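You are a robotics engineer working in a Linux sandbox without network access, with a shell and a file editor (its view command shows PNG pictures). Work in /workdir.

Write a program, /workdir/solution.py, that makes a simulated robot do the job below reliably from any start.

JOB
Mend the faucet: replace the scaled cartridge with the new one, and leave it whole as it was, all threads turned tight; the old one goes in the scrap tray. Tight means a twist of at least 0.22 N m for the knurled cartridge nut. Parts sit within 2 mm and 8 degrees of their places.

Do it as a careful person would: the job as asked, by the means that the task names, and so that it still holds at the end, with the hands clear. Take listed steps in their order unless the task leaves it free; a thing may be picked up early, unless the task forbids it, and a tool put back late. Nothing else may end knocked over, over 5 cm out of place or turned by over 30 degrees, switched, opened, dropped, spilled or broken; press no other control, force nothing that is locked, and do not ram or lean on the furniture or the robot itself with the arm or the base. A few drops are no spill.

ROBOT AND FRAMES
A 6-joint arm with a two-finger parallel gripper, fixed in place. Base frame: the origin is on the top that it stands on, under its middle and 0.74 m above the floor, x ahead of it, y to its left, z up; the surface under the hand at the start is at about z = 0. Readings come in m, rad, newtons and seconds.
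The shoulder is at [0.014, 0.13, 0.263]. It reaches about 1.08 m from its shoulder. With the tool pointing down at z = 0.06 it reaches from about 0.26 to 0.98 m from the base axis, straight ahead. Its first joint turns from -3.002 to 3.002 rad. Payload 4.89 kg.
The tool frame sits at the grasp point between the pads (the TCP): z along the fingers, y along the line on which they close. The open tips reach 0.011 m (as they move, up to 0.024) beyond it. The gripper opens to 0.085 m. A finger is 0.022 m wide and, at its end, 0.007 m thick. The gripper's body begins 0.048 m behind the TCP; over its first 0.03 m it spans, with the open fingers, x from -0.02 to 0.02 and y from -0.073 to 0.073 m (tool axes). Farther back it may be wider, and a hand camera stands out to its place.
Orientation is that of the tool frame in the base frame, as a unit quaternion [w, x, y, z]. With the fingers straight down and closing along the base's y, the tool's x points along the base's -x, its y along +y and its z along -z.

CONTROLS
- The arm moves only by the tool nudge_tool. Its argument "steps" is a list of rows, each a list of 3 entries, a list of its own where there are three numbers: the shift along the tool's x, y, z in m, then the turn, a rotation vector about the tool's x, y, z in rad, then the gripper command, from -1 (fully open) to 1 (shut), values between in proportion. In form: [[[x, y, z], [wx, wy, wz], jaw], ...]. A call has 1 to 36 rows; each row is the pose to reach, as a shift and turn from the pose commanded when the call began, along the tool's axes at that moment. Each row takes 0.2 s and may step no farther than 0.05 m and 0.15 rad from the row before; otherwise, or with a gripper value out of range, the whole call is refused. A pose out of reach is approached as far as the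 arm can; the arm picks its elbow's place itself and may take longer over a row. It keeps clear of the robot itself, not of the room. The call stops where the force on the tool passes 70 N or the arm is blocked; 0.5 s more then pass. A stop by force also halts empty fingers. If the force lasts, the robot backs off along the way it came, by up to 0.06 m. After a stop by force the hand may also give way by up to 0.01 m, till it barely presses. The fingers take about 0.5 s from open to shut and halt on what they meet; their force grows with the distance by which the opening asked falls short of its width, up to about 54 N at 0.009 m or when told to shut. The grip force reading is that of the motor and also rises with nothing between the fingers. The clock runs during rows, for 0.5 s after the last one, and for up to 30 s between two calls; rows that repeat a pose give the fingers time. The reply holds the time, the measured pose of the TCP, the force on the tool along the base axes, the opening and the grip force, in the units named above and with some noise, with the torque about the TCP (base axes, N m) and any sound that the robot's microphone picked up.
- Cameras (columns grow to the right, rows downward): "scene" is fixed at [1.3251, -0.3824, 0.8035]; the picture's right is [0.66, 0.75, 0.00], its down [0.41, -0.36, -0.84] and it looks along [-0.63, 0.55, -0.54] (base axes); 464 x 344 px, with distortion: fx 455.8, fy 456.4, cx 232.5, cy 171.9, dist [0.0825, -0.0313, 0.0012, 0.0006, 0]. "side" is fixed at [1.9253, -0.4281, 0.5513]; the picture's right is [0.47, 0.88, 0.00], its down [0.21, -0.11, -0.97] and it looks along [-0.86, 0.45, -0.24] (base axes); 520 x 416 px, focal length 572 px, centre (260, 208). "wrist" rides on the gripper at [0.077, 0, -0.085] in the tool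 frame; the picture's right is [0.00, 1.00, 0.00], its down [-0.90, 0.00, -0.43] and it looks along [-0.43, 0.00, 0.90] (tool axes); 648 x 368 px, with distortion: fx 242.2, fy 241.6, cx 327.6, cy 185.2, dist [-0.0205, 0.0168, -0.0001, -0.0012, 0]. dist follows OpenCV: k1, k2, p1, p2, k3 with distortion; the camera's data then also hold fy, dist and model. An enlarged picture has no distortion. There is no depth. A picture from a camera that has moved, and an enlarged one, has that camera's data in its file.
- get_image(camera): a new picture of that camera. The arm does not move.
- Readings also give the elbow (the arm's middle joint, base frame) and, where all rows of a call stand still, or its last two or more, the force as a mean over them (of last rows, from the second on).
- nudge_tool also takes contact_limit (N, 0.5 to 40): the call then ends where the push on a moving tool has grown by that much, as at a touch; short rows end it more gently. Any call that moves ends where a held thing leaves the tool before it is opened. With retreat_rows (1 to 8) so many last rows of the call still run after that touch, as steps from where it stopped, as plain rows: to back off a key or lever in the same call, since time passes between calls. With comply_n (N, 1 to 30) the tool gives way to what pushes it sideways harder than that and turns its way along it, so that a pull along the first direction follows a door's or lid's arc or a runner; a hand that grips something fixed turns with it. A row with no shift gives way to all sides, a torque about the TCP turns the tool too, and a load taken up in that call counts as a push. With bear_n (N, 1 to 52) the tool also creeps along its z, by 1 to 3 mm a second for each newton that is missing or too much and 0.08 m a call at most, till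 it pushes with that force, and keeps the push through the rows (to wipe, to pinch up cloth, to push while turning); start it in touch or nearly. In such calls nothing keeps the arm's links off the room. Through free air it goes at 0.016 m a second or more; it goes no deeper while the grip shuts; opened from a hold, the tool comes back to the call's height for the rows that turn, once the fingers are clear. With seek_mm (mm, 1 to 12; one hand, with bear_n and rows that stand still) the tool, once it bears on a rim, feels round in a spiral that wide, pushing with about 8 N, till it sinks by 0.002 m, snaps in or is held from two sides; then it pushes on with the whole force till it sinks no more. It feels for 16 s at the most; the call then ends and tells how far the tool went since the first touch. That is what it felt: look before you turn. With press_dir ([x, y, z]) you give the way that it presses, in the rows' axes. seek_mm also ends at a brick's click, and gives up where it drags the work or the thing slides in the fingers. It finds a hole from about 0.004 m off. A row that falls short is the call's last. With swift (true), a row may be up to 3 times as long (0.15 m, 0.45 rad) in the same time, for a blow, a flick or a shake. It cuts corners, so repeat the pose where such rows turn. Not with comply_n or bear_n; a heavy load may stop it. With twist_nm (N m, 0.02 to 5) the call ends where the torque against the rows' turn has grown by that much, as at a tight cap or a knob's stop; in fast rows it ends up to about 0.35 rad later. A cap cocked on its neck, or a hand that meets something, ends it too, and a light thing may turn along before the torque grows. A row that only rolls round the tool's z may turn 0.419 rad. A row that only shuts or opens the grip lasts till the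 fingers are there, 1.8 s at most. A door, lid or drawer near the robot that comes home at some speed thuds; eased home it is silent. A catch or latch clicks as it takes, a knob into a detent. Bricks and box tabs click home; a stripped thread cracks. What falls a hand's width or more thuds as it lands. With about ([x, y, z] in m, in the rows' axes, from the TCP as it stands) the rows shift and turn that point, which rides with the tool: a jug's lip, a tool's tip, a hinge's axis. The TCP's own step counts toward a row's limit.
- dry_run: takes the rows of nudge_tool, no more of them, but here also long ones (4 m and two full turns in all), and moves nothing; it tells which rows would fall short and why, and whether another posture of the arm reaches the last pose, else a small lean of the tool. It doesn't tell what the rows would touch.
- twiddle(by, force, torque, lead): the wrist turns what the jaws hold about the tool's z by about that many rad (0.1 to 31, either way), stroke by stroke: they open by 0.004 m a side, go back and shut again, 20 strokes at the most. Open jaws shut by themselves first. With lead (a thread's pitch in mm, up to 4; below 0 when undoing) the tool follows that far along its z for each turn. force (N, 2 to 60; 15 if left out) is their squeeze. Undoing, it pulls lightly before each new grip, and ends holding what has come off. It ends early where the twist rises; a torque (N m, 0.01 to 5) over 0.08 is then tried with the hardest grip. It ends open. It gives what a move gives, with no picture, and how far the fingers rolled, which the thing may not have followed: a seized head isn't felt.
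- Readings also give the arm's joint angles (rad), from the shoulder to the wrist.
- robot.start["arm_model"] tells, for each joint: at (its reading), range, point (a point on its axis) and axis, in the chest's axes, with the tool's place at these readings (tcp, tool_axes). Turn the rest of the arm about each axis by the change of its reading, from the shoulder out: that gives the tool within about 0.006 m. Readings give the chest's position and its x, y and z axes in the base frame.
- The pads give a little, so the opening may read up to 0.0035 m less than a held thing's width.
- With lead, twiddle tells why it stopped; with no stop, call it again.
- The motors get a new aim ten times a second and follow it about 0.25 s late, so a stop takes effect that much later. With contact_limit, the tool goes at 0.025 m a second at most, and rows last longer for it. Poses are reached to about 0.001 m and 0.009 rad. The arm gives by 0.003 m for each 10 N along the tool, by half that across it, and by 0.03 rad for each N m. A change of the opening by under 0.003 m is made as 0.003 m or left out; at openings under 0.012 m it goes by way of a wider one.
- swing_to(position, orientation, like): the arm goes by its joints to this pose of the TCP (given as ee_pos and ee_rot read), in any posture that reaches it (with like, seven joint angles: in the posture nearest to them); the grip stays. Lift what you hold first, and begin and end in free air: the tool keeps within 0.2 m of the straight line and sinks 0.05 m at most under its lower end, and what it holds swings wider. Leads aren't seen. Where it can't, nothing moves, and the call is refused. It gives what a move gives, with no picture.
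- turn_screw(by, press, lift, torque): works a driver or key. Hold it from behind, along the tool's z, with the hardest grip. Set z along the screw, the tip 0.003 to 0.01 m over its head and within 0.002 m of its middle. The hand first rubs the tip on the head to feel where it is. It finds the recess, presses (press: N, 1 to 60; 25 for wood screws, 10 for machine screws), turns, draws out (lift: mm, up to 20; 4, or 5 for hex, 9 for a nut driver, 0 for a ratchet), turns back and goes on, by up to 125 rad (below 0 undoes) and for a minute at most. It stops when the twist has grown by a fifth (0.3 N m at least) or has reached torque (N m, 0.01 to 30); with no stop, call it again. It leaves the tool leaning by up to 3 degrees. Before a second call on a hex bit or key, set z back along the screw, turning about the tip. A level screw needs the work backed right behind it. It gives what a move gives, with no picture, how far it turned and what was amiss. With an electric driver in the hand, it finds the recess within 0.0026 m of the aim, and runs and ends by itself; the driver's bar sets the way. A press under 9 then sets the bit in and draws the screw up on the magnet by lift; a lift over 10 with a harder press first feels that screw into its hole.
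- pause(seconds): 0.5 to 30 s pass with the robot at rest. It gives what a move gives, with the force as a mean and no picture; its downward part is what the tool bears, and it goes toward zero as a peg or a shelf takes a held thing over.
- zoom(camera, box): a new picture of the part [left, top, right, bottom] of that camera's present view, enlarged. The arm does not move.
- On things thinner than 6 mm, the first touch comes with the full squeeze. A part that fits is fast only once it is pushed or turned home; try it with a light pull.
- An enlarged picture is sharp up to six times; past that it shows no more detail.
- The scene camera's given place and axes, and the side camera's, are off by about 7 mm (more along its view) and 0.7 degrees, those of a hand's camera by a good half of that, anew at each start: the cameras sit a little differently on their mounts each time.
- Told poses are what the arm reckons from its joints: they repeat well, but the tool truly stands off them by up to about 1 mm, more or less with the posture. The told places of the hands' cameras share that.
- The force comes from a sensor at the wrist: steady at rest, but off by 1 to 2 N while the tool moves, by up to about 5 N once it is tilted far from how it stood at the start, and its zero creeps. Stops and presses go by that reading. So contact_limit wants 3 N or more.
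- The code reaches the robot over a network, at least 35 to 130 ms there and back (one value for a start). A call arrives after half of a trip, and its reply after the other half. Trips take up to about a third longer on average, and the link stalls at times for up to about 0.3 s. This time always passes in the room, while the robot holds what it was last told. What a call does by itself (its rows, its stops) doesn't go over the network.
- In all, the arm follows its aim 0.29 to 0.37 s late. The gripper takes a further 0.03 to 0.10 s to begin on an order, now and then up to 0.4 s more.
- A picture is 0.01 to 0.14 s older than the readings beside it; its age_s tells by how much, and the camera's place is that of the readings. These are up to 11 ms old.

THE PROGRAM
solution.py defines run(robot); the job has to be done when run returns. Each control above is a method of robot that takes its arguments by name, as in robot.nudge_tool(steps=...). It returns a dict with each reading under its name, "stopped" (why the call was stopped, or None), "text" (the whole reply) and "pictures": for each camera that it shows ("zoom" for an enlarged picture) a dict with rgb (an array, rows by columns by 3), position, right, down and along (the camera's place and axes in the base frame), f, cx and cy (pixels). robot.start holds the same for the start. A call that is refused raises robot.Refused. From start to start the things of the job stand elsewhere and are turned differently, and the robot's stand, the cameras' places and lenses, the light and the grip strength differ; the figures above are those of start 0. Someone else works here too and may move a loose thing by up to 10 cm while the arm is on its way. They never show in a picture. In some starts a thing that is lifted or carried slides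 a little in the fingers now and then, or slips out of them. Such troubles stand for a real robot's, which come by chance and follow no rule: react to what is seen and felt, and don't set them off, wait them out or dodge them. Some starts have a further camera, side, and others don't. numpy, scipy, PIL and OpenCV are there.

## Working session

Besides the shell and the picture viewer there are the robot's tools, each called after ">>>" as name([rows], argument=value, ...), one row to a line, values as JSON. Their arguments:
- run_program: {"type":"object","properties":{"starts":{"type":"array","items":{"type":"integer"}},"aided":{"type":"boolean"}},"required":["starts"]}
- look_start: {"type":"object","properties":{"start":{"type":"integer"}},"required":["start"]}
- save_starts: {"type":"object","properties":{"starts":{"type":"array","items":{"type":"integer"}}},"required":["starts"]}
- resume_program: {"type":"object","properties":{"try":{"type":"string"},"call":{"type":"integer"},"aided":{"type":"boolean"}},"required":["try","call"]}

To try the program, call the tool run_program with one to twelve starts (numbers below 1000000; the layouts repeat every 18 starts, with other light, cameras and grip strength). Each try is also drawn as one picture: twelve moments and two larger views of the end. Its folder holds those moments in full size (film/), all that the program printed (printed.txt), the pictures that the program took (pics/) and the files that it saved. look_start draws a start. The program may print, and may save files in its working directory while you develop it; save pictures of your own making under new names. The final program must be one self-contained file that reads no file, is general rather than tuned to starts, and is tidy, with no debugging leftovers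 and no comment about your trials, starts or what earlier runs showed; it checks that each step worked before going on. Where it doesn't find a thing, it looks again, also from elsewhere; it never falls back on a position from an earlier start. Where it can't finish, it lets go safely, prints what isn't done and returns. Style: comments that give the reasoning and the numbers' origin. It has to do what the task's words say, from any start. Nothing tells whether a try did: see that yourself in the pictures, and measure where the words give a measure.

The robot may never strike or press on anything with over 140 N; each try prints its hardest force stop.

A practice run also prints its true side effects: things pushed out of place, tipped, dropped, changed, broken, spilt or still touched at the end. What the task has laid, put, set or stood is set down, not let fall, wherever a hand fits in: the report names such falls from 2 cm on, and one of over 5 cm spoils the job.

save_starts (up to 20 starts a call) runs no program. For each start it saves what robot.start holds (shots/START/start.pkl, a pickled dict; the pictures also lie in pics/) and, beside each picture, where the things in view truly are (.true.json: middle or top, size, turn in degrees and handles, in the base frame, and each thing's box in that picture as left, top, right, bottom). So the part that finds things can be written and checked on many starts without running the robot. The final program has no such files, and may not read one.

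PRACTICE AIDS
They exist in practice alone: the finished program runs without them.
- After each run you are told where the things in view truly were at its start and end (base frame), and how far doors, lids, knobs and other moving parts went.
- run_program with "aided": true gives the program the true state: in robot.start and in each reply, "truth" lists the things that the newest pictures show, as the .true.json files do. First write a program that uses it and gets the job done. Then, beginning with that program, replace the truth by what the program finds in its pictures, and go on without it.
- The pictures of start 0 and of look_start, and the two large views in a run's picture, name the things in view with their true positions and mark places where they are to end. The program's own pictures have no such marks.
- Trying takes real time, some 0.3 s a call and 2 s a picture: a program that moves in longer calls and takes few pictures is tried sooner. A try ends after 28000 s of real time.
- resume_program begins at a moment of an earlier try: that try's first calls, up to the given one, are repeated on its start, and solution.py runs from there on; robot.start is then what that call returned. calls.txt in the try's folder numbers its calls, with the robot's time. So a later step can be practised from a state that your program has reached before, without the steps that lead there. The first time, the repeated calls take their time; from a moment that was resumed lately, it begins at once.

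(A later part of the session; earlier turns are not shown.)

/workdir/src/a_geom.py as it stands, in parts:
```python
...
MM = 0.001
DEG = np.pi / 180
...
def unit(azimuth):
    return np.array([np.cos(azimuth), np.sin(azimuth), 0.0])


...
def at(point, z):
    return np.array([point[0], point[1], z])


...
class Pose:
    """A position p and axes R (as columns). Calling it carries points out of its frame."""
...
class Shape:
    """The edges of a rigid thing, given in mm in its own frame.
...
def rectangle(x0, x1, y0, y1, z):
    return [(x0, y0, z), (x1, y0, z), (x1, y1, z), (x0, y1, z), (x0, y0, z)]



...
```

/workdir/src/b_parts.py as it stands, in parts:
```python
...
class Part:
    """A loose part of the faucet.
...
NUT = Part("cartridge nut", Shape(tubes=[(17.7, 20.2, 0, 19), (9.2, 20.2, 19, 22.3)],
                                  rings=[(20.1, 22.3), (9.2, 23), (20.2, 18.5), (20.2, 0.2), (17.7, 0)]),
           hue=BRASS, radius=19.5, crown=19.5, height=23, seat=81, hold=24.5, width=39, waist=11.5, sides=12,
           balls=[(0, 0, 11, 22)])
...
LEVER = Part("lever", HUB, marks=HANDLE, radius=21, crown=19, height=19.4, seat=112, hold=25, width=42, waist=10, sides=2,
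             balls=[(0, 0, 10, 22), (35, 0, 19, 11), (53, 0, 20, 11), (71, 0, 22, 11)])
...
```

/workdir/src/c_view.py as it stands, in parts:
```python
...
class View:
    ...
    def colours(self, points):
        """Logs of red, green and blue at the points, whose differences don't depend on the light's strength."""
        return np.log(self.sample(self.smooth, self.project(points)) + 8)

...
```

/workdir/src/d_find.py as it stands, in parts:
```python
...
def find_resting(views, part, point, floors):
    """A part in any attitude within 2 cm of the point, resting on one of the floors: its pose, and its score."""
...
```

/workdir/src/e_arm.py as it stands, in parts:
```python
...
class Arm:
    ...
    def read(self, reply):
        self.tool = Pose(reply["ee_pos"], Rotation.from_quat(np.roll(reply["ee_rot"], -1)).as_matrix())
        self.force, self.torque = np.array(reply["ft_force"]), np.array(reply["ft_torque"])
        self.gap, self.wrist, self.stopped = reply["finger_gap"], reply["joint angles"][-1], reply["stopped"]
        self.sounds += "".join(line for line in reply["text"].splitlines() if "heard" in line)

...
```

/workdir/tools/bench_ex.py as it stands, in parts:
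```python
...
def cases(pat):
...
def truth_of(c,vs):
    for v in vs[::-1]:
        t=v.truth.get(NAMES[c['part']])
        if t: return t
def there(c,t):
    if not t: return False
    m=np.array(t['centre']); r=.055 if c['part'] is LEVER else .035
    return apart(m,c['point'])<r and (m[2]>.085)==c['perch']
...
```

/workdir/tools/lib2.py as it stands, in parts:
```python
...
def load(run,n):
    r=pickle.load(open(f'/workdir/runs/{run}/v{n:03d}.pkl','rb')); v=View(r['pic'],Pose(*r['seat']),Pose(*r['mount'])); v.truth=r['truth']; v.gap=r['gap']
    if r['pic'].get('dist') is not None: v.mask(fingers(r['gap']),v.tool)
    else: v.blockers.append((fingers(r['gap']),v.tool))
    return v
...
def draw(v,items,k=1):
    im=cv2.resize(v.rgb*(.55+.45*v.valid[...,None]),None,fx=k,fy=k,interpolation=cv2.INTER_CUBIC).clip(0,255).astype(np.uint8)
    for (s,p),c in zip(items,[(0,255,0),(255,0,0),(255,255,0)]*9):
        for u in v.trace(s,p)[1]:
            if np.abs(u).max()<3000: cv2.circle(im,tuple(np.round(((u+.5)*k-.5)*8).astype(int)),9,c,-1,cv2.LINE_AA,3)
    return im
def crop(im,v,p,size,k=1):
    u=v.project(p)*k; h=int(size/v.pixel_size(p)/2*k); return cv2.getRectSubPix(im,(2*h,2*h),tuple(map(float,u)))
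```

>>> run_program(starts=[66,67,70,71,72,73,74,75,76,77,78,79], aided=true)

```text
start 66: the program ran to its end; ended at 299 s after 227 calls; force stops 0; side effects: none; picture: runs/028_start66/film.png
truly, at the start (base frame, m): mixer faucet body middle [0.322, -0.496, 0.057], turned 116.0 degrees; new cartridge middle [0.187, -0.375, 0.041], turned -43.0 degrees; faucet sleeve middle [0.293, -0.511, 0.105], turned 116.0 degrees; mixer faucet lever middle [0.318, -0.498, 0.137], turned 116.0 degrees; mixer scrap top [0.326, -0.257, 0.016], turned 104.0 degrees; mesh strainer middle [0.45, -0.11, 0.01], turned 81.0 degrees; scrap tray middle [0.326, -0.257, 0.023], turned 104.0 degrees; beige work board middle [0.307, -0.431, 0.006], turned 104.0 degrees
truly, at the end (base frame, m): mixer faucet body middle [0.321, -0.495, 0.057], turned 116.0 degrees; new cartridge middle [0.187, -0.375, 0.041], turned -43.0 degrees; knurled cartridge nut middle [0.291, -0.51, 0.104], turned 116.0 degrees; faucet sleeve middle [0.242, -0.648, 0.029], turned -177.0 degrees; mixer faucet lever middle [0.408, -0.59, 0.025], turned 150.0 degrees; scaled cartridge middle [0.291, -0.508, 0.107], turned 116.0 degrees; mixer scrap top [0.326, -0.257, 0.016], turned 104.0 degrees; mesh strainer middle [0.45, -0.11, 0.01], turned 81.0 degrees; scrap tray middle [0.326, -0.257, 0.023], turned 104.0 degrees
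Setback: test
Setback: the part slipped out of the fingers
Setback: the fingers didn't close on the sleeve
Setback: the fingers didn't close on the sleeve
Setback: the fingers didn't close on the sleeve
Setback: the fingers didn't close on the sleeve
Setback: the fingers didn't close on the sleeve
Setback: the fingers didn't close on the sleeve
Not done: take the sleeve off; unscrew the nut; put the scaled cartridge in the scrap tray; put the new cartridge in; screw the nut tight; put the sleeve back; put the lever back; check the scrap tray

start 67: the program ran to its end; ended at 550 s after 359 calls; force stops 0; side effects: none; picture: runs/028_start67/film.png
truly, at the start (base frame, m): mixer faucet body middle [0.38, 0.273, 0.057], turned -16.0 degrees; new cartridge middle [0.519, 0.423, 0.041], turned 43.0 degrees; faucet sleeve middle [0.389, 0.305, 0.105], turned -16.0 degrees; mixer faucet lever middle [0.381, 0.277, 0.137], turned -16.0 degrees; mixer scrap top [0.654, 0.304, 0.016], turned 175.0 degrees; beige work board middle [0.453, 0.284, 0.006], turned 0.0 degrees; mesh strainer middle [0.74, 0.1, 0.01], turned -9.0 degrees
truly, at the end (base frame, m): mixer faucet body middle [0.38, 0.273, 0.057], turned -16.0 degrees; new cartridge middle [0.39, 0.304, 0.107], turned -16.0 degrees; faucet sleeve middle [0.389, 0.305, 0.105], turned -17.0 degrees; mixer faucet lever middle [0.381, 0.277, 0.137], turned -15.0 degrees; scaled cartridge middle [0.656, 0.304, 0.045], turned -6.0 degrees; mixer scrap top [0.654, 0.304, 0.016], turned 175.0 degrees; beige work board middle [0.453, 0.284, 0.006], turned 0.0 degrees
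Setback: test
Setback: test
Setback: test
The faucet is mended.

start 70: the program ran to its end; ended at 1047 s after 578 calls; force stops 0; side effects: mixer old cartridge was dropped, not set down; picture: runs/028_start70/film.png
truly, at the start (base frame, m): mixer faucet body middle [0.324, 0.214, 0.057], turned 7.0 degrees; new cartridge middle [0.638, 0.286, 0.041], turned -94.0 degrees; faucet sleeve middle [0.321, 0.246, 0.105], turned 7.0 degrees; mixer faucet lever middle [0.324, 0.218, 0.137], turned 7.0 degrees; mixer scrap top [0.574, 0.192, 0.016], turned 178.0 degrees; faucet leaflet middle [0.32, 0.529, 0.133], turned 4.0 degrees; beige work board middle [0.422, 0.203, 0.006], turned 1.0 degrees
truly, at the end (base frame, m): mixer faucet body middle [0.324, 0.214, 0.057], turned 7.0 degrees; new cartridge middle [0.638, 0.286, 0.041], turned -94.0 degrees; knurled cartridge nut middle [0.542, 0.306, 0.024], turned -17.0 degrees; faucet sleeve middle [0.403, 0.105, 0.029], turned 90.0 degrees; mixer faucet lever middle [0.462, 0.257, 0.025], turned 0.0 degrees; scaled cartridge middle [0.361, 0.239, 0.059], turned 7.0 degrees; mixer scrap top [0.575, 0.192, 0.016], turned 179.0 degrees; faucet leaflet middle [0.32, 0.529, 0.133], turned 4.0 degrees; beige work board middle [0.422, 0.203, 0.006], turned 1.0 degrees
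Setback: test
Setback: the part slipped out of the fingers
Setback: test
Setback: the scaled cartridge isn't where it was
Setback: the scaled cartridge isn't where it was
Setback: the scaled cartridge isn't where it was
Setback: the scaled cartridge isn't where it was
Setback: the scaled cartridge isn't where it was
Setback: the scaled cartridge isn't where it was
Setback: the scaled cartridge isn't where it was
Not done: put the scaled cartridge in the scrap tray; put the new cartridge in; screw the nut tight; put the sleeve back; put the lever back; check the scrap tray

start 71: the program ran to its end; ended at 666 s after 405 calls; force stops 0; side effects: none; picture: runs/028_start71/film.png
truly, at the start (base frame, m): mixer faucet body middle [0.346, 0.143, 0.057], turned -33.0 degrees; new cartridge middle [0.457, 0.394, 0.023], turned 176.0 degrees; faucet sleeve middle [0.364, 0.171, 0.105], turned -33.0 degrees; mixer faucet lever middle [0.349, 0.147, 0.137], turned -33.0 degrees; mixer scrap top [0.596, 0.223, 0.016], turned -92.0 degrees; scrap tray middle [0.596, 0.223, 0.023], turned -92.0 degrees; mesh strainer middle [0.74, 0.05, 0.01], turned -9.0 degrees
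truly, at the end (base frame, m): mixer faucet body middle [0.347, 0.144, 0.057], turned -32.0 degrees; new cartridge middle [0.366, 0.17, 0.107], turned -32.0 degrees; faucet sleeve middle [0.364, 0.171, 0.105], turned 111.0 degrees; mixer faucet lever middle [0.349, 0.147, 0.137], turned -32.0 degrees; scaled cartridge middle [0.598, 0.221, 0.045], turned -33.0 degrees; mixer scrap top [0.597, 0.223, 0.016], turned -92.0 degrees; scrap tray middle [0.597, 0.223, 0.023], turned -92.0 degrees; mesh strainer middle [0.74, 0.05, 0.01], turned -9.0 degrees
Setback: test
Setback: test
Setback: test
The faucet is mended.

start 72: the program ran to its end; ended at 817 s after 524 calls; force stops 0; side effects: none; picture: runs/028_start72/film.png
truly, at the start (base frame, m): mixer faucet body middle [0.517, 0.302, 0.057], turned -6.0 degrees; new cartridge middle [0.721, 0.411, 0.041], turned 87.0 degrees; faucet sleeve middle [0.521, 0.334, 0.105], turned -6.0 degrees; mixer faucet lever middle [0.518, 0.306, 0.137], turned -6.0 degrees; mixer scrap top [0.722, 0.253, 0.016], turned -60.0 degrees; faucet leaflet middle [0.528, 0.589, 0.133], turned -1.0 degrees; beige work board middle [0.553, 0.282, 0.006], turned -3.0 degrees
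truly, at the end (base frame, m): mixer faucet body middle [0.518, 0.302, 0.057], turned -6.0 degrees; new cartridge middle [0.523, 0.334, 0.107], turned -5.0 degrees; faucet sleeve middle [0.521, 0.334, 0.105], turned -6.0 degrees; mixer faucet lever middle [0.519, 0.306, 0.137], turned -4.0 degrees; scaled cartridge middle [0.723, 0.252, 0.045], turned -30.0 degrees; mixer scrap top [0.722, 0.252, 0.016], turned -60.0 degrees; faucet leaflet middle [0.528, 0.589, 0.133], turned -1.0 degrees; beige work board middle [0.553, 0.282, 0.006], turned -3.0 degrees
Setback: test
Setback: test
Setback: the part slipped out of the fingers
Setback: the lever isn't where it was
Setback: test
The faucet is mended.

start 73: the program ran to its end; ended at 689 s after 440 calls; force stops 0; side effects: none; picture: runs/028_start73/film.png
truly, at the start (base frame, m): mixer faucet body middle [0.467, 0.208, 0.057], turned -9.0 degrees; new cartridge middle [0.64, 0.343, 0.041], turned -143.0 degrees; faucet sleeve middle [0.472, 0.24, 0.105], turned -9.0 degrees; mixer faucet lever middle [0.468, 0.212, 0.137], turned -9.0 degrees; mixer scrap top [0.443, 0.376, 0.016], turned -61.0 degrees
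truly, at the end (base frame, m): mixer faucet body middle [0.467, 0.209, 0.057], turned -9.0 degrees; new cartridge middle [0.474, 0.241, 0.107], turned -7.0 degrees; faucet sleeve middle [0.472, 0.241, 0.105], turned 50.0 degrees; mixer faucet lever middle [0.467, 0.213, 0.137], turned -10.0 degrees; scaled cartridge middle [0.446, 0.377, 0.045], turned 0.0 degrees; mixer scrap top [0.443, 0.376, 0.016], turned -61.0 degrees
Setback: test
Setback: test
Setback: test
The faucet is mended.

start 74: the program ran to its end; ended at 1243 s after 760 calls; force stops 0; side effects: none; picture: runs/028_start74/film.png
truly, at the start (base frame, m): mixer faucet body middle [0.378, 0.122, 0.057], turned 25.0 degrees; new cartridge middle [0.616, 0.184, 0.041], turned 104.0 degrees; faucet sleeve middle [0.364, 0.152, 0.105], turned 25.0 degrees; mixer faucet lever middle [0.376, 0.126, 0.137], turned 25.0 degrees; mixer scrap top [0.617, 0.054, 0.016], turned 115.0 degrees; beige work board middle [0.457, 0.122, 0.006], turned -16.0 degrees; scrap tray middle [0.617, 0.054, 0.023], turned 115.0 degrees; faucet leaflet middle [0.455, 0.471, 0.133], turned 9.0 degrees
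truly, at the end (base frame, m): mixer faucet body middle [0.377, 0.123, 0.057], turned 25.0 degrees; new cartridge middle [0.365, 0.153, 0.107], turned 25.0 degrees; knurled cartridge nut middle [0.364, 0.152, 0.104], turned -60.0 degrees; faucet sleeve middle [0.364, 0.152, 0.105], turned -114.0 degrees; mixer faucet lever middle [0.302, 0.108, 0.036], turned 145.0 degrees; scaled cartridge middle [0.62, 0.054, 0.045], turned 24.0 degrees; mixer scrap top [0.617, 0.055, 0.016], turned 115.0 degrees; beige work board middle [0.457, 0.123, 0.006], turned -16.0 degrees; scrap tray middle [0.617, 0.055, 0.023], turned 115.0 degrees
Setback: test
Setback: test
Setback: the hand touched something on its way down
Setback: the cartridge nut isn't where it was
Setback: the part slipped out of the fingers
Setback: test
Setback: the hand touched something on its way down
Setback: the hand touched something on its way down
Setback: the hand touched something on its way down
Setback: the hand touched something on its way down
Setback: the hand touched something on its way down
Setback: the hand has no way to the place
Not done: put the lever back; check the scrap tray

start 75: the program ran to its end; ended at 949 s after 629 calls; force stops 0; side effects: none; picture: runs/028_start75/film.png
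truly, at the start (base frame, m): mixer faucet body middle [0.391, 0.299, 0.057], turned -55.0 degrees; new cartridge middle [0.645, 0.324, 0.041], turned 168.0 degrees; faucet sleeve middle [0.418, 0.318, 0.105], turned -55.0 degrees; mixer faucet lever middle [0.394, 0.302, 0.137], turned -55.0 degrees; mixer scrap top [0.6, 0.219, 0.016], turned -2.0 degrees; scrap tray middle [0.6, 0.219, 0.023], turned -2.0 degrees; beige work board middle [0.437, 0.285, 0.006], turned -2.0 degrees; mesh strainer middle [0.74, 0.1, 0.01], turned -9.0 degrees
truly, at the end (base frame, m): mixer faucet body middle [0.391, 0.3, 0.057], turned -55.0 degrees; new cartridge middle [0.419, 0.317, 0.107], turned -55.0 degrees; faucet sleeve middle [0.417, 0.318, 0.105], turned -57.0 degrees; mixer faucet lever middle [0.394, 0.302, 0.137], turned -55.0 degrees; scaled cartridge middle [0.6, 0.217, 0.045], turned -63.0 degrees; mixer scrap top [0.6, 0.219, 0.016], turned -2.0 degrees; scrap tray middle [0.6, 0.219, 0.023], turned -2.0 degrees; beige work board middle [0.437, 0.285, 0.006], turned -2.0 degrees; mesh strainer middle [0.74, 0.1, 0.01], turned -9.0 degrees
Setback: test
Setback: the lever isn't where it was
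Setback: test
Setback: the hand touched something on its way down
Setback: the hand touched something on its way down
Setback: the hand touched something on its way down
Setback: the cartridge nut isn't where it was
Setback: test
The faucet is mended.

start 76: the program ran to its end; ended at 672 s after 418 calls; force stops 0; side effects: none; picture: runs/028_start76/film.png
truly, at the start (base frame, m): mixer faucet body middle [0.407, 0.187, 0.057], turned -9.0 degrees; new cartridge middle [0.635, 0.197, 0.041], turned 81.0 degrees; faucet sleeve middle [0.412, 0.22, 0.105], turned -9.0 degrees; mixer faucet lever middle [0.408, 0.191, 0.137], turned -9.0 degrees; mixer scrap top [0.557, 0.132, 0.016], turned 4.0 degrees; beige work board middle [0.451, 0.194, 0.006], turned -13.0 degrees; scrap tray middle [0.557, 0.132, 0.023], turned 4.0 degrees; faucet leaflet middle [0.499, 0.519, 0.133], turned 6.0 degrees
truly, at the end (base frame, m): mixer faucet body middle [0.408, 0.188, 0.057], turned -8.0 degrees; new cartridge middle [0.414, 0.219, 0.107], turned -8.0 degrees; faucet sleeve middle [0.412, 0.22, 0.105], turned -8.0 degrees; mixer faucet lever middle [0.408, 0.192, 0.137], turned -8.0 degrees; scaled cartridge middle [0.56, 0.13, 0.045], turned -27.0 degrees; mixer scrap top [0.558, 0.132, 0.016], turned 4.0 degrees; beige work board middle [0.452, 0.194, 0.006], turned -13.0 degrees; scrap tray middle [0.558, 0.132, 0.023], turned 4.0 degrees; faucet leaflet middle [0.499, 0.519, 0.133], turned 6.0 degrees
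Setback: test
Setback: test
Setback: test
The faucet is mended.

start 77: the program ran to its end; ended at 950 s after 558 calls; force stops 0; side effects: none; picture: runs/028_start77/film.png
truly, at the start (base frame, m): mixer faucet body middle [0.397, 0.212, 0.057], turned -49.0 degrees; new cartridge middle [0.473, 0.383, 0.041], turned -6.0 degrees; faucet sleeve middle [0.422, 0.233, 0.105], turned -49.0 degrees; mixer faucet lever middle [0.4, 0.215, 0.137], turned -49.0 degrees; mixer scrap top [0.598, 0.286, 0.016], turned 3.0 degrees; faucet leaflet middle [0.389, 0.536, 0.133], turned 1.0 degrees; beige work board middle [0.446, 0.256, 0.006], turned -6.0 degrees; scrap tray middle [0.598, 0.286, 0.023], turned 3.0 degrees
truly, at the end (base frame, m): mixer faucet body middle [0.397, 0.212, 0.057], turned -49.0 degrees; new cartridge middle [0.423, 0.232, 0.107], turned -49.0 degrees; faucet sleeve middle [0.422, 0.233, 0.105], turned 148.0 degrees; mixer faucet lever middle [0.401, 0.214, 0.137], turned -48.0 degrees; scaled cartridge middle [0.6, 0.286, 0.045], turned -57.0 degrees; mixer scrap top [0.598, 0.287, 0.016], turned 3.0 degrees; faucet leaflet middle [0.389, 0.536, 0.133], turned 1.0 degrees; beige work board middle [0.446, 0.256, 0.006], turned -6.0 degrees; scrap tray middle [0.598, 0.287, 0.023], turned 3.0 degrees
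Setback: test
Setback: test
Setback: the sleeve isn't where it was
Setback: test
The faucet is mended.

start 78: the program ran to its end; ended at 835 s after 554 calls; force stops 1, the hardest at 70 N; side effects: none; picture: runs/028_start78/film.png
truly, at the start (base frame, m): mixer faucet body middle [0.382, 0.138, 0.057], turned -4.0 degrees; new cartridge middle [0.666, 0.202, 0.041], turned 71.0 degrees; faucet sleeve middle [0.385, 0.171, 0.105], turned -4.0 degrees; mixer faucet lever middle [0.382, 0.143, 0.137], turned -4.0 degrees; mixer scrap top [0.616, 0.068, 0.016], turned -8.0 degrees; beige work board middle [0.461, 0.15, 0.006], turned -8.0 degrees; scrap tray middle [0.616, 0.068, 0.023], turned -8.0 degrees; faucet leaflet middle [0.471, 0.473, 0.133], turned 7.0 degrees
truly, at the end (base frame, m): mixer faucet body middle [0.382, 0.138, 0.057], turned -4.0 degrees; new cartridge middle [0.386, 0.17, 0.107], turned -4.0 degrees; faucet sleeve middle [0.384, 0.17, 0.105], turned 92.0 degrees; mixer faucet lever middle [0.383, 0.142, 0.137], turned -3.0 degrees; scaled cartridge middle [0.617, 0.067, 0.045], turned -9.0 degrees; mixer scrap top [0.617, 0.068, 0.016], turned -8.0 degrees; beige work board middle [0.461, 0.149, 0.006], turned -8.0 degrees; scrap tray middle [0.617, 0.068, 0.023], turned -8.0 degrees; faucet leaflet middle [0.471, 0.473, 0.133], turned 7.0 degrees
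Setback: test
Setback: the hand has no way to the place
Setback: the arm was stopped (stopped in row 1: the force on the tool passed its limit at 70 N (the readings are from after the stop); the commanded pose is now the measured one)
Setback: the fingers didn't close on the lever
Setback: test
Setback: test
The faucet is mended.

start 79: the program ran to its end; ended at 209 s after 134 calls; force stops 0; side effects: none; picture: runs/028_start79/film.png
truly, at the start (base frame, m): mixer faucet body middle [0.466, 0.273, 0.057], turned 8.0 degrees; new cartridge middle [0.594, 0.375, 0.041], turned -91.0 degrees; faucet sleeve middle [0.462, 0.305, 0.105], turned 8.0 degrees; mixer faucet lever middle [0.466, 0.277, 0.137], turned 8.0 degrees; mixer scrap top [0.67, 0.228, 0.016], turned 2.0 degrees
truly, at the end (base frame, m): mixer faucet body middle [0.466, 0.273, 0.057], turned 8.0 degrees; new cartridge middle [0.594, 0.375, 0.041], turned -91.0 degrees; faucet sleeve middle [0.462, 0.305, 0.105], turned 8.0 degrees; mixer faucet lever middle [0.373, 0.25, 0.021], turned -151.0 degrees; scaled cartridge middle [0.463, 0.306, 0.107], turned 8.0 degrees; mixer scrap top [0.67, 0.228, 0.016], turned 2.0 degrees
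Setback: test
Setback: nothing took the lever's weight
Setback: nothing took the lever's weight
Setback: nothing took the lever's weight
Setback: nothing took the lever's weight
Setback: nothing took the lever's weight
Setback: nothing took the lever's weight
Setback: the part slipped out of the fingers
Not done: take the lever off; take the sleeve off; unscrew the nut; put the scaled cartridge in the scrap tray; put the new cartridge in; screw the nut tight; put the sleeve back; put the lever back; check the scrap tray
```

```bash
cd /workdir; cat tools/story.py; python tools/story.py runs/028_start66 2>&1 | cut -c1-220 | tail -42; echo ------; grep -n "gap=" runs/028_start66/log.txt | tail -12 | cut -c1-200
```

```text
import sys,re
t=open(f'/workdir/runs/{sys.argv[1]}/log.txt').read()
a=int(sys.argv[2]) if len(sys.argv)>2 else 0; b=int(sys.argv[3]) if len(sys.argv)>3 else 1e9
last=None; rest=''; pic=''
for l in t.split('\n'):
    m=re.match(r'\[(\d+)\]\s+(.*)',l)
    if not m or not a<=int(m[1])<=b: continue
    s=m[2]
    if s.startswith('pic'): pic='#'+s[4:]
    if s.startswith('RESTING'): rest=s.split()[1]
    if s.startswith('EXAMINE') and '-> None' in s and float(rest or 0)<.45 and 'PERCH' not in s: print('.',end=''); continue
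    if re.match('DROPPED|!!|EXAMINE|== (tip|search|pick|take_off)|ONFAUCET|PLACE|CONFIRM.*None T',s):
        s=re.sub(r'(\d)\.\d\b(?!\d)',r'\1',s).replace('TRUE None ','').replace('cartridge','c.').replace('SETBACK in ','').replace('EXAMINE','EX '+rest+pic).replace('ONFAUCET','ONF'+pic)
        s=re.sub(r'off seat \([^)]*\) ','',s); s=re.sub(r'\s+',' ',s)
        if s!=last: print(m[1],s[:170])
        last=s
Traceback (most recent call last):
  File "/workdir/tools/story.py", line 2, in <module>
    t=open(f'/workdir/runs/{sys.argv[1]}/log.txt').read()
      ~~~~^^^^^^^^^^^^^^^^^^^^^^^^^^^^^^^^^^^^^^^^
FileNotFoundError: [Errno 2] No such file or directory: '/workdir/runs/runs/028_start66/log.txt'
------
232:[273]     p=(290.8 -510.0 112.5) az=-154 ln=0 q7=-1.83 F=(-0.3 -0.4 1.3) T=(0.07 -0.01 0.01) gap=60.0
233:[275]     p=(290.8 -509.8 112.8) az=-154 ln=0 q7=-1.83 F=(-1.5 -0.7 1.7) T=(-0.07 0.20 0.01) gap=38.8
236:[276]     p=(290.8 -509.8 112.8) az=-154 ln=0 q7=-1.83 F=(-0.2 -0.7 1.4) T=(0.11 0.00 -0.01) gap=50.8
237:[277]     p=(290.5 -509.8 200.2) az=-154 ln=0 q7=-1.83 F=(0.2 -0.7 0.0) T=(0.08 0.05 -0.01) gap=50.8
239:[279]     p=(290.5 -509.9 199.8) az=-154 ln=0 q7=-1.83 F=(0.3 -0.7 -0.2) T=(0.10 0.07 -0.02) gap=60.0
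244:[280]     p=(290.5 -510.1 199.8) az=-154 ln=0 q7=-1.84 F=(0.1 -1.0 -0.2) T=(0.12 0.04 -0.03) gap=60.0
245:[285]     p=(290.7 -510.1 113.5) az=-154 ln=0 q7=-1.84 F=(0.5 -1.0 0.6) T=(0.14 0.10 0.00) gap=60.0
246:[287]     p=(290.5 -509.7 113.5) az=-154 ln=0 q7=-1.84 F=(-0.1 -1.3 0.9) T=(-0.10 0.39 0.08) gap=38.8
249:[288]     p=(290.5 -509.7 113.6) az=-154 ln=0 q7=-1.84 F=(0.1 -1.2 0.0) T=(0.16 0.04 -0.02) gap=50.8
250:[289]     p=(290.7 -510.5 199.9) az=-154 ln=0 q7=-1.84 F=(0.1 -0.9 0.2) T=(0.13 0.03 -0.03) gap=50.8
251:[297]     p=(472.1 -218.6 359.5) az=-179 ln=0 q7=-0.80 F=(-0.2 -1.4 1.1) T=(0.19 -0.03 -0.02) gap=50.8
252:[299]     p=(476.5 -198.4 359.5) az=-180 ln=0 q7=-0.74 F=(0.6 -1.8 0.8) T=(0.25 0.10 0.00) gap=50.8
```

```bash
cd /workdir; python tools/story.py runs/028_start70 2>&1 | cut -c1-220 | awk '/DROPPED scaled/{p=1} p' | head -24; echo -----79; python tools/story.py runs/028_start79 2>&1 | cut -c1-220 | head -30
```

```text
-----79
Traceback (most recent call last):
  File "/workdir/tools/story.py", line 2, in <module>
    t=open(f'/workdir/runs/{sys.argv[1]}/log.txt').read()
      ~~~~^^^^^^^^^^^^^^^^^^^^^^^^^^^^^^^^^^^^^^^^
FileNotFoundError: [Errno 2] No such file or directory: '/workdir/runs/runs/028_start79/log.txt'
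```

```bash
cd /workdir; python tools/story.py 028_start66 | tail -22; echo -----70;  python tools/story.py 028_start70 | awk '/DROPPED scaled/{p=1} p' | head -16; echo -----79; python tools/story.py 028_start79 | head -20
```

```text
...184 EX 0.67#29 sleeve (304 -626 35) -> (317 -655 35) az=-18 tilt=90 mid=(311 -639 35) TRUE mid=(312 -639 36) yaw=-159 tilt=90
184 == tip sleeve
184 PLACE sleeve (271 -640 35) az=-150 tilt=90 29
211 !! rows the part slipped out of the fingers
217 ONF#30 sleeve 0.64 (290 -510 86) az=19 tilt=1 mid=(290 -510 102) TRUE mid=(242 -648 29) yaw=-177 tilt=180
217 == take_off sleeve
225 !! take_off the fingers didn't close on the sleeve
229 ONF#31 sleeve 0.64 (290 -510 86) az=19 tilt=1 mid=(290 -510 102) TRUE mid=(242 -648 29) yaw=-177 tilt=180
229 == take_off sleeve
237 !! take_off the fingers didn't close on the sleeve
241 ONF#32 sleeve 0.62 (290 -510 86) az=23 tilt=0 mid=(290 -510 102) TRUE mid=(242 -648 29) yaw=-177 tilt=180
241 == take_off sleeve
249 !! take_off the fingers didn't close on the sleeve
254 ONF#33 sleeve 0.64 (290 -510 86) az=31 tilt=1 mid=(290 -510 102) TRUE mid=(242 -648 29) yaw=-177 tilt=180
254 == take_off sleeve
262 !! take_off the fingers didn't close on the sleeve
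266 ONF#34 sleeve 0.63 (290 -510 85) az=29 tilt=0 mid=(290 -510 102) TRUE mid=(242 -648 29) yaw=-177 tilt=180
266 == take_off sleeve
275 !! take_off the fingers didn't close on the sleeve
279 ONF#35 sleeve 0.63 (290 -510 86) az=31 tilt=1 mid=(290 -510 102) TRUE mid=(242 -648 29) yaw=-177 tilt=180
279 == take_off sleeve
287 !! take_off the fingers didn't close on the sleeve
-----70
534 DROPPED scaled c. off 0.04 (359 239 199)
534 !! scrap test
538 ONF#50 scaled c. 0.25 None TRUE (359 238 30) az=-83 tilt=0 truetilt=0
544 EX 0.20#52 PERCH scaled c. (320 246 135) -> None TRUE (359 238 30) az=-83 tilt=0 truetilt=0
544 == search scaled c.
594 EX 0.67#58 scaled c. (366 245 56) -> (359 239 29) az=-83 tilt=0 ERR (0 0 -0) -0 truetilt=0
594 == pick scaled c.
606 CONFIRM scaled c. None TRUE (359 238 30) az=-83 tilt=0 truetilt=0
606 !! pick the scaled c. isn't where it was
610 ONF#60 scaled c. 0.27 None TRUE (359 238 30) az=-83 tilt=0 truetilt=0
616 EX 0.20#62 PERCH scaled c. (320 246 135) -> None TRUE (359 238 30) az=-83 tilt=0 truetilt=0
616 == search scaled c.
666 EX 0.65#68 scaled c. (366 245 56) -> (359 239 29) az=-83 tilt=0 ERR (-0 0 -0) -0 truetilt=0
666 == pick scaled c.
678 CONFIRM scaled c. None TRUE (359 238 30) az=-83 tilt=0 truetilt=0
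678 !! pick the scaled c. isn't where it was
-----79
38 EX 0.67#10 new c. (590 378 41) -> (594 376 12) az=178 tilt=0 ERR (0 -0 0) -0 truetilt=0
45 ONF#11 lever 0.87 (461 304 123) az=-81 tilt=0 ERR (-0 -0 -0) 0 truetilt=0
45 == take_off lever
54 PLACE lever (326 283 12) az=-120 tilt=0 30
59 DROPPED lever off 0.008 (454 302 199)
59 !! park test
62 ONF#12 lever 0.24 None TRUE mid=(355 252 21) yaw=-163 tilt=176
69 EX 0.09#14 PERCH lever (462 304 135) -> None TRUE mid=(355 252 21) yaw=-163 tilt=176
69 == search lever
96 EX 0.72#20 lever (344 280 21) -> (346 279 32) az=98 tilt=175 mid=(346 279 22) TRUE mid=(355 252 21) yaw=-163 tilt=176
96 == tip lever
96 PLACE lever (346 313 90) az=-90 tilt=90 30
128 !! tip nothing took the lever's weight
129 PLACE lever (346 313 90) az=-90 tilt=90 30
139 !! park nothing took the lever's weight
140 PLACE lever (346 313 90) az=-90 tilt=90 30
150 !! park nothing took the lever's weight
151 PLACE lever (346 313 90) az=-90 tilt=90 30
161 !! park nothing took the lever's weight
162 PLACE lever (346 313 90) az=-90 tilt=90 30
```

```bash
cd /workdir; python tools/story.py 028_start74 | tail -42; echo -----78;  python tools/story.py 028_start78 | head -30
```

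```text
826 !! fit test
829 ONF#86 lever 0.29 None TRUE mid=(302 108 36) yaw=145 tilt=180
838 EX 0.07#88 PERCH lever (363 152 135) -> None TRUE mid=(302 108 36) yaw=145 tilt=180
838 == search lever
.881 EX 0.83#96 lever (317 133 36) -> (318 131 47) az=-123 tilt=178 mid=(318 131 37) TRUE mid=(302 108 36) yaw=145 tilt=180
881 == tip lever
881 PLACE lever (489 163 90) az=-90 tilt=90 30
895 !! travel the hand touched something on its way down
901 ONF#97 lever 0.27 None TRUE mid=(302 108 36) yaw=145 tilt=180
909 EX 0.08#99 PERCH lever (363 152 135) -> None TRUE mid=(302 108 36) yaw=145 tilt=180
909 == search lever
.950 EX 0.87#107 lever (317 133 36) -> (318 130 49) az=-123 tilt=177 mid=(318 130 39) TRUE mid=(302 108 36) yaw=145 tilt=180
950 == tip lever
950 PLACE lever (467 195 90) az=120 tilt=90 29
963 !! travel the hand touched something on its way down
969 ONF#108 lever 0.27 None TRUE mid=(302 108 36) yaw=145 tilt=180
978 EX 0.04#110 PERCH lever (363 152 135) -> None TRUE mid=(302 108 36) yaw=145 tilt=180
978 == search lever
.1021 EX 0.84#118 lever (317 133 36) -> (319 131 49) az=-128 tilt=174 mid=(318 130 39) TRUE mid=(302 108 36) yaw=145 tilt=180
1021 == tip lever
1021 PLACE lever (467 195 90) az=120 tilt=90 30
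1035 !! travel the hand touched something on its way down
1041 ONF#119 lever 0.32 None TRUE mid=(302 108 36) yaw=145 tilt=180
1050 EX 0.07#121 PERCH lever (363 152 135) -> None TRUE mid=(302 108 36) yaw=145 tilt=180
1050 == search lever
.1092 EX 0.84#129 lever (317 133 36) -> (318 130 49) az=-123 tilt=178 mid=(318 130 39) TRUE mid=(302 108 36) yaw=145 tilt=180
1092 == tip lever
1092 PLACE lever (467 195 90) az=120 tilt=90 29
1104 !! travel the hand touched something on its way down
1110 ONF#130 lever 0.27 None TRUE mid=(302 108 36) yaw=145 tilt=180
1119 EX 0.08#132 PERCH lever (363 152 135) -> None TRUE mid=(302 108 36) yaw=145 tilt=180
1119 == search lever
.1165 EX 0.84#140 lever (317 133 36) -> (319 131 48) az=-124 tilt=174 mid=(318 130 38) TRUE mid=(302 108 36) yaw=145 tilt=180
1165 == tip lever
1165 PLACE lever (467 195 90) az=120 tilt=90 30
1178 !! travel the hand touched something on its way down
1184 ONF#141 lever 0.31 None TRUE mid=(302 108 36) yaw=145 tilt=180
1193 EX 0.00#143 PERCH lever (363 152 135) -> None TRUE mid=(302 108 36) yaw=145 tilt=180
1193 == search lever
.1234 EX 0.84#151 lever (317 133 36) -> (318 131 48) az=58 tilt=178 mid=(318 131 38) TRUE mid=(302 108 36) yaw=145 tilt=180
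1234 == tip lever
1234 !! tip the hand has no way to the place
-----78
28 EX 0.69#10 new c. (651 205 41) -> (666 199 12) az=-19 tilt=0 ERR (0 -1 0) -0 truetilt=0
35 ONF#11 lever 0.87 (384 169 124) az=-93 tilt=0 ERR (0 -1 0) 0 truetilt=0
35 == take_off lever
43 PLACE lever (530 199 12) az=-120 tilt=0 30
49 DROPPED lever off 0.008 (392 171 199)
49 !! park test
51 ONF#12 lever 0.24 None TRUE mid=(502 95 21) yaw=40 tilt=176
57 EX 0.02#14 PERCH lever (384 169 135) -> None TRUE mid=(502 95 21) yaw=40 tilt=176
57 == search lever
83 EX 0.63#20 lever (521 70 21) -> (521 70 31) az=129 tilt=167 mid=(520 71 22) TRUE mid=(502 95 21) yaw=40 tilt=176
83 == tip lever
83 !! tip the hand has no way to the place
90 ONF#21 lever 0.19 None TRUE mid=(502 95 21) yaw=40 tilt=176
96 EX 0.03#23 PERCH lever (384 170 135) -> None TRUE mid=(502 95 21) yaw=40 tilt=176
96 == search lever
123 EX 0.56#29 lever (521 69 21) -> (522 71 29) az=125 tilt=168 mid=(520 70 20) TRUE mid=(502 95 21) yaw=40 tilt=176
123 == tip lever
123 PLACE lever (495 113 90) az=60 tilt=90 30
144 !! rows the arm was stopped (stopped in row 1: the force on the tool passed its limit at 70 N (the readings are from after the stop); the commanded pose is now the measur
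150 ONF#30 lever 0.20 None TRUE mid=(486 87 21) yaw=57 tilt=176
156 EX 0.07#32 PERCH lever (384 169 135) -> None TRUE mid=(486 87 21) yaw=57 tilt=176
156 == search lever
183 EX 0.63#38 lever (510 69 21) -> (511 70 30) az=143 tilt=167 mid=(510 69 21) TRUE mid=(486 87 21) yaw=57 tilt=176
183 == tip lever
183 PLACE lever (495 113 90) az=60 tilt=90 30
226 EX 0.63#40 lever (499 122 90) -> (507 102 36) az=84 tilt=88 ERR (29 45 24) 18 truetilt=0
226 == tip lever
226 PLACE lever (479 189 90) az=-30 tilt=90 29
245 !! tip the fingers didn't close on the lever
251 ONF#41 lever 0.20 None TRUE (479 56 12) az=68 tilt=0 truetilt=0
```

```bash
cd /workdir; awk -F'[][]' '$2>=123 && $2<=146' runs/028_start78/log.txt | cut -c1-190 | head -20; echo; awk -F'[][]' '$2>=183 && $2<=222' runs/028_start78/log.txt | cut -c1-150 | head -20; cat tools/lib2.py
```

```text
[123]     p=(510.5 -7.2 309.7) az=82 ln=0 q7=1.39 F=(-0.2 0.5 0.3) T=(-0.08 -0.01 0.00) gap=56.1
[123]   pic 29
[123]   standing 0.50 moved (0.1 -3.2 0.0) 0.0
[123]   RESTING 0.56 0.33@5 0.35@6 0.35@47 0.20@59 0.20@93 0.54@149 0.52@165 0.62@168
[123] EXAMINE  lever (521.3 69.3 21.7) -> (522.0 71.6 29.9) az=125.9 tilt=168.2 mid=(520.8 70.0 20.4) TRUE mid=(502.0 95.0 21.0) yaw=40.0 tilt=176
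[123] == tip lever
[123] PLACE lever (495.1 113.9 90.0) az=60.0 tilt=90.0 30
[132]     p=(531.1 61.1 199.5) az=-63 ln=38 q7=-2.49 F=(-1.8 -0.1 1.4) T=(-0.03 -0.26 -0.12) gap=56.1
[139]     p=(531.4 61.0 57.7) az=-63 ln=38 q7=-2.49 F=(-1.9 -0.3 1.0) T=(-0.01 -0.23 -0.11) gap=56.1
[141]     p=(531.0 61.2 44.6) az=-63 ln=38 q7=-2.49 F=(-2.1 -0.2 1.2) T=(-0.01 -0.27 -0.14) gap=56.1 TOUCH
[142]     p=(530.9 61.3 45.4) az=-63 ln=38 q7=-2.49 F=(-2.0 -0.1 1.1) T=(-0.02 -0.25 -0.12) gap=56.1
[144]     p=(535.3 57.6 55.6) az=-64 ln=38 q7=-2.48 F=(1.2 -1.6 5.4) T=(-0.06 -0.25 -0.08) gap=0.0 stops so far: 1, the hardest at 70 N stopped in row 1: the force on the tool passed its lim
[144] !! SETBACK in rows the arm was stopped (stopped in row 1: the force on the tool passed its limit at 70 N (the readings are from after the stop); the commanded pose is now the measured 
[144] == recover
[145]     p=(535.2 57.6 55.6) az=-63 ln=38 q7=-2.49 F=(-1.9 0.1 0.9) T=(-0.02 -0.22 -0.10) gap=12.0 stops so far: 1, the hardest at 70 N
[146]     p=(533.7 58.2 199.9) az=-63 ln=38 q7=-2.48 F=(-1.9 -0.1 0.7) T=(0.00 -0.21 -0.12) gap=12.0 stops so far: 1, the hardest at 70 N
[146] == remove lever

[183]     p=(501.0 -6.7 309.4) az=82 ln=0 q7=1.38 F=(0.0 1.0 0.5) T=(-0.15 0.05 0.01) gap=56.1 stops so far: 1, the hardest at 70 N
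[183]   pic 38
[183]   standing 0.48 moved (0.5 3.1 0.0) 0.0
[183]   RESTING 0.63 0.35@21 0.30@6 0.34@47 0.30@63 0.17@91 0.50@155 0.67@168 0.70@166
[183] EXAMINE  lever (510.8 69.3 21.7) -> (511.9 70.5 30.7) az=143.9 tilt=167.7 mid=(510.1 69.5 21.2) TRUE mid=(486.0 87.0 21.0) yaw=57.0 tilt=176
[183] == tip lever
[183] PLACE lever (495.1 113.9 90.0) az=60.0 tilt=90.0 30
[192]     p=(525.3 62.2 200.0) az=-46 ln=47 q7=-2.74 F=(-2.2 0.9 2.1) T=(-0.16 -0.35 0.03) gap=56.1 stops so far: 1, the hardest at 70 N
[200]     p=(525.5 62.7 56.4) az=-46 ln=47 q7=-2.74 F=(-2.0 0.3 2.0) T=(-0.07 -0.34 -0.03) gap=56.1 stops so far: 1, the hardest at 70 N
[201]     p=(525.5 62.8 39.4) az=-46 ln=46 q7=-2.74 F=(-1.8 0.3 3.0) T=(-0.10 -0.34 0.01) gap=56.1 stops so far: 1, the hardest at 70 N TOUCH
[202]     p=(525.5 62.7 40.5) az=-46 ln=46 q7=-2.74 F=(-2.2 0.7 1.8) T=(-0.12 -0.34 -0.01) gap=56.1 stops so far: 1, the hardest at 70 N
[204]     p=(525.6 62.5 40.5) az=-46 ln=46 q7=-2.74 F=(-1.9 0.5 2.1) T=(-0.14 -0.33 0.00) gap=42.3 stops so far: 1, the hardest at 70 N
[211]     p=(490.3 104.2 199.9) az=60 ln=50 q7=1.50 F=(0.2 0.2 -1.9) T=(0.12 -0.02 -0.05) gap=41.7 stops so far: 1, the hardest at 70 N
[215]     p=(490.7 104.6 129.3) az=60 ln=50 q7=1.50 F=(0.1 -0.5 -1.4) T=(0.14 0.01 -0.03) gap=41.7 stops so far: 1, the hardest at 70 N
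[217]     p=(490.6 103.9 105.5) az=60 ln=50 q7=1.50 F=(0.3 -0.8 -0.5) T=(0.19 -0.01 -0.03) gap=41.7 stops so far: 1, the hardest at 70 N TOUCH
[218]     p=(490.5 103.9 105.4) az=60 ln=50 q7=1.50 F=(0.4 -0.7 -0.8) T=(0.19 0.02 0.00) gap=56.4 stops so far: 1, the hardest at 70 N
[219]     p=(489.1 104.3 158.9) az=60 ln=50 q7=1.50 F=(0.4 -0.4 -2.1) T=(0.28 -0.05 -0.03) gap=56.4 stops so far: 1, the hardest at 70 N
import sys,time,pickle,glob; sys.path.insert(0,'/workdir/tools')
from recs import sheet
for f in sorted(glob.glob('/workdir/src/[a-g]_*.py')): exec(compile(open(f).read(),f,'exec'))
np.set_printoptions(precision=2,suppress=True,linewidth=200)
NAMES = {LEVER: 'mixer faucet lever', SLEEVE: 'faucet sleeve', NUT: 'knurled cartridge nut', OLD: 'scaled cartridge', NEW: 'new cartridge'}
def load(run,n):
    r=pickle.load(open(f'/workdir/runs/{run}/v{n:03d}.pkl','rb')); v=View(r['pic'],Pose(*r['seat']),Pose(*r['mount'])); v.truth=r['truth']; v.gap=r['gap']
    if r['pic'].get('dist') is not None: v.mask(fingers(r['gap']),v.tool)
    else: v.blockers.append((fingers(r['gap']),v.tool))
    return v
def truepose(t):
    n=t['name']; a=np.radians(t['yaw']-90); c=np.array(t['centre'])
    if 'body' in n: return Pose(at(c-.0325*unit(a),.012),turn(z=a))
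    off={'mixer faucet lever':.0285*unit(a)}.get(n,.0015*unit(a+np.pi/2) if n.endswith('cartridge') else 0*c)
    return Pose(c-off-UP*t['size'][2]/2,turn(z=a))
def draw(v,items,k=1):
    im=cv2.resize(v.rgb*(.55+.45*v.valid[...,None]),None,fx=k,fy=k,interpolation=cv2.INTER_CUBIC).clip(0,255).astype(np.uint8)
    for (s,p),c in zip(items,[(0,255,0),(255,0,0),(255,255,0)]*9):
        for u in v.trace(s,p)[1]:
            if np.abs(u).max()<3000: cv2.circle(im,tuple(np.round(((u+.5)*k-.5)*8).astype(int)),9,c,-1,cv2.LINE_AA,3)
    return im
def crop(im,v,p,size,k=1):
    u=v.project(p)*k; h=int(size/v.pixel_size(p)/2*k); return cv2.getRectSubPix(im,(2*h,2*h),tuple(map(float,u)))
```

```bash
cd /workdir; cat > /tmp/v.py <<'EOF'
exec(open('/workdir/tools/lib2.py').read())
ims=[]
for run,ns,p in (('028_start78',(37,38),(500,78,21)),('028_start79',(19,20),(352,262,21)),('028_start74',(95,96),(310,120,36))):
    for n in ns:
        v=load(run,n); ims.append(cv2.resize(crop(draw(v,[],2),v,np.array(p)*MM,.12,2),(400,400)))
v=load('028_start66',30); ims.append(cv2.resize(crop(draw(v,[],2),v,np.array([.2905,-.51,.1]),.09,2),(400,400)))
ring=Pose((.2905,-.51,.093))([at(0.75*NUT.radius*unit(a),NUT.waist) for a in np.arange(0,360,10)*DEG]); l=v.colours(ring); print(l[:,0]-l[:,2])
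ims.append(ims[-1]*0)
cv2.imwrite('view/a.png',np.vstack([np.hstack(ims[:4]),np.hstack(ims[4:])])[...,::-1])
EOF
python /tmp/v.py
```

```text
[ 0.44  0.55  0.39  0.39  0.43  0.24  0.01  0.   -0.    0.   -0.    0.    0.01  0.02  0.03  0.03  0.03  0.04  0.05  0.05  0.05  0.05  0.04  0.03  0.01  0.   -0.    0.    0.   -0.    0.    0.   -0.
 -0.    0.    0.07]
```

View /workdir/view/a.png

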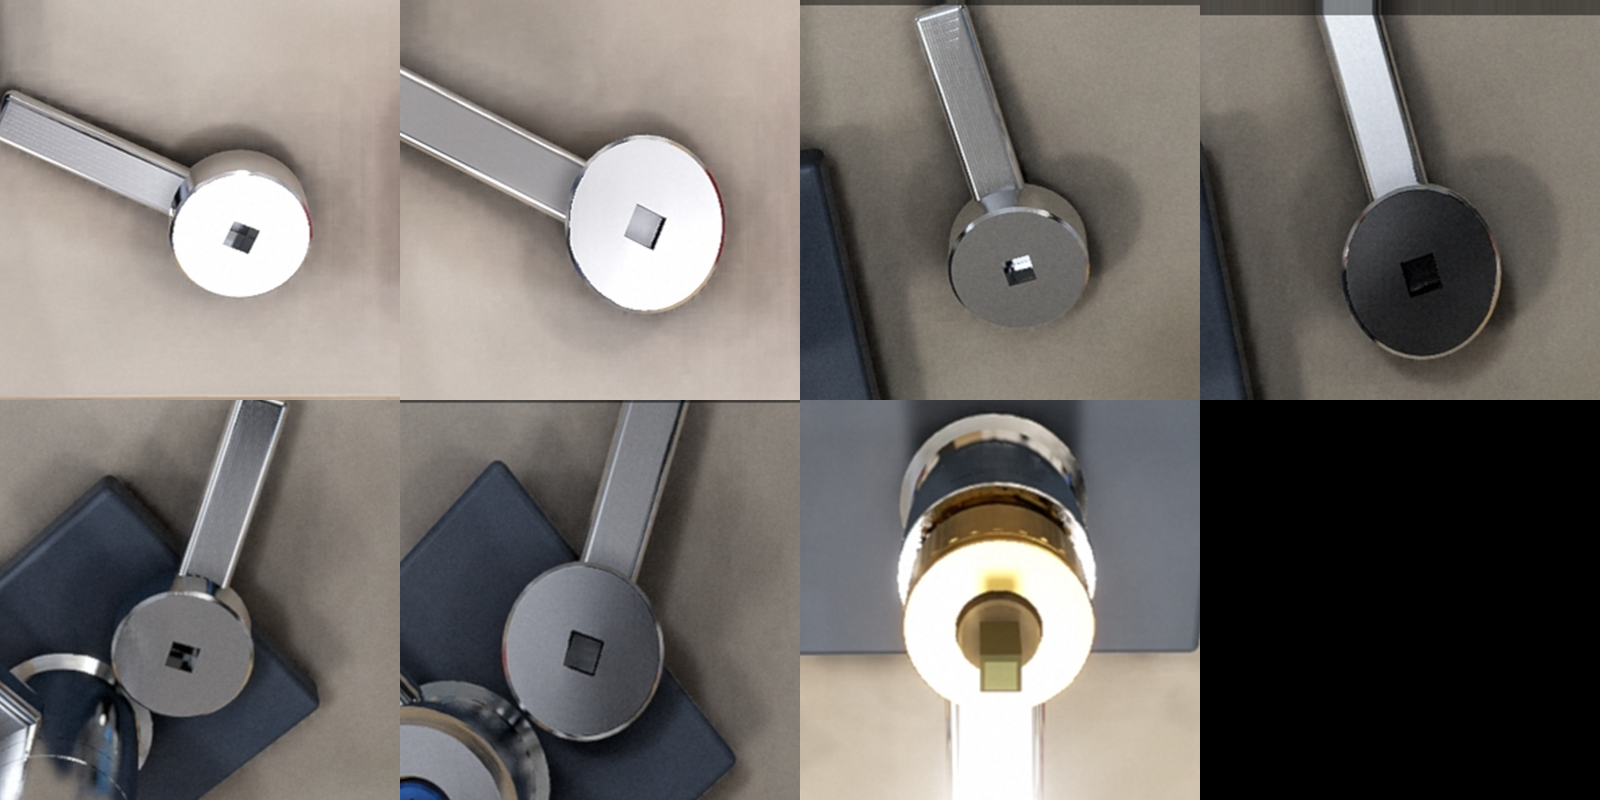

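```bash
cd /workdir; cat > /tmp/t.py <<'EOF'
exec(open('/workdir/tools/bench_ex.py').read().split("if __name__")[0])
def mk(w,ring,und):
    HUB = Shape(tubes=[(0, 21, 1.2, 17.5)], boxes=[((-13, -13, 2), (13, 13, 19.3))], rings=[(19, 19.4), (21, 1.2)]+ring)
    HANDLE = Shape(boxes=[((15, -w, 14), (78 if w>6.5 else 76, w, 19))], rings=[(3, 19.4, 6, 4), (3, 19.4, 6, -4)],
               paths=[[(22, -6.5, 19.7), (77, -6.5, 24.7), (77, 6.5, 24.7), (22, 6.5, 19.7)], rectangle(-4, 4, -4, 4, 0)]+und)
    return Part("lever", HUB, marks=HANDLE, radius=21, crown=19, height=19.4, seat=112, hold=25, width=42, waist=10, sides=2, balls=[(0, 0, 10, 22)])
U=[[(22, -6.5, 13.9), (77, -6.5, 13.9)], [(22, 6.5, 13.9), (77, 6.5, 13.9)]]
models=dict(cur=mk(7,[],[]),narrow=mk(6,[],[]),ring=mk(6,[(19.7,0)],[]),und=mk(7,[(19.7,0)],U))
seen=set()
for c in list(cases('027_*'))+list(cases('028_*')):
    if c['part'] is not LEVER or c['perch']: continue
    vs=[load(c['run'],n) for n in c['pics']]; t=truth_of(c,vs)
    if not there(c,t) or t['tilt']<100: continue
    key=(c['run'],tuple(t['centre']))
    if key in seen: continue
    seen.add(key); out=[]
    for k,m in models.items():
        p,s=find_resting(vs,m,c['point'],[.012 if t['centre'][2]<.03 else .027])
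        e=(p([.0285,0,.0125])-np.array(t['centre']))/MM
        out.append(f"{k} {s:.2f} t{p.tilt/DEG:.0f} e({e[0]:.0f},{e[1]:.0f},{e[2]:.0f})")
    print(c['run'][-2:],t['tilt'],' | '.join(out),flush=True)
EOF
timeout 570 python /tmp/t.py
```

```text
55 176 cur 0.53 t170 e(-2,-3,2) | narrow 0.54 t169 e(-1,0,3) | ring 0.62 t179 e(1,-1,-1) | und 0.63 t179 e(1,-1,-1)
74 180 cur 0.35 t89 e(-23,-8,37) | narrow 0.36 t89 e(-23,-8,37) | ring 0.29 t89 e(-26,-3,-26) | und 0.29 t89 e(-26,-3,-26)
78 176 cur 0.61 t171 e(1,-1,-2) | narrow 0.59 t167 e(-0,-1,3) | ring 0.76 t175 e(1,-1,2) | und 0.77 t176 e(0,-2,1)
78 176 cur 0.67 t167 e(-0,-2,2) | narrow 0.65 t167 e(-0,-2,2) | ring 0.79 t175 e(-0,-2,2) | und 0.82 t177 e(1,-1,1)
79 176 cur 0.57 t167 e(-1,-1,5) | narrow 0.56 t167 e(-0,-1,5) | ring 0.71 t177 e(1,0,1) | und 0.69 t178 e(0,0,1)
```

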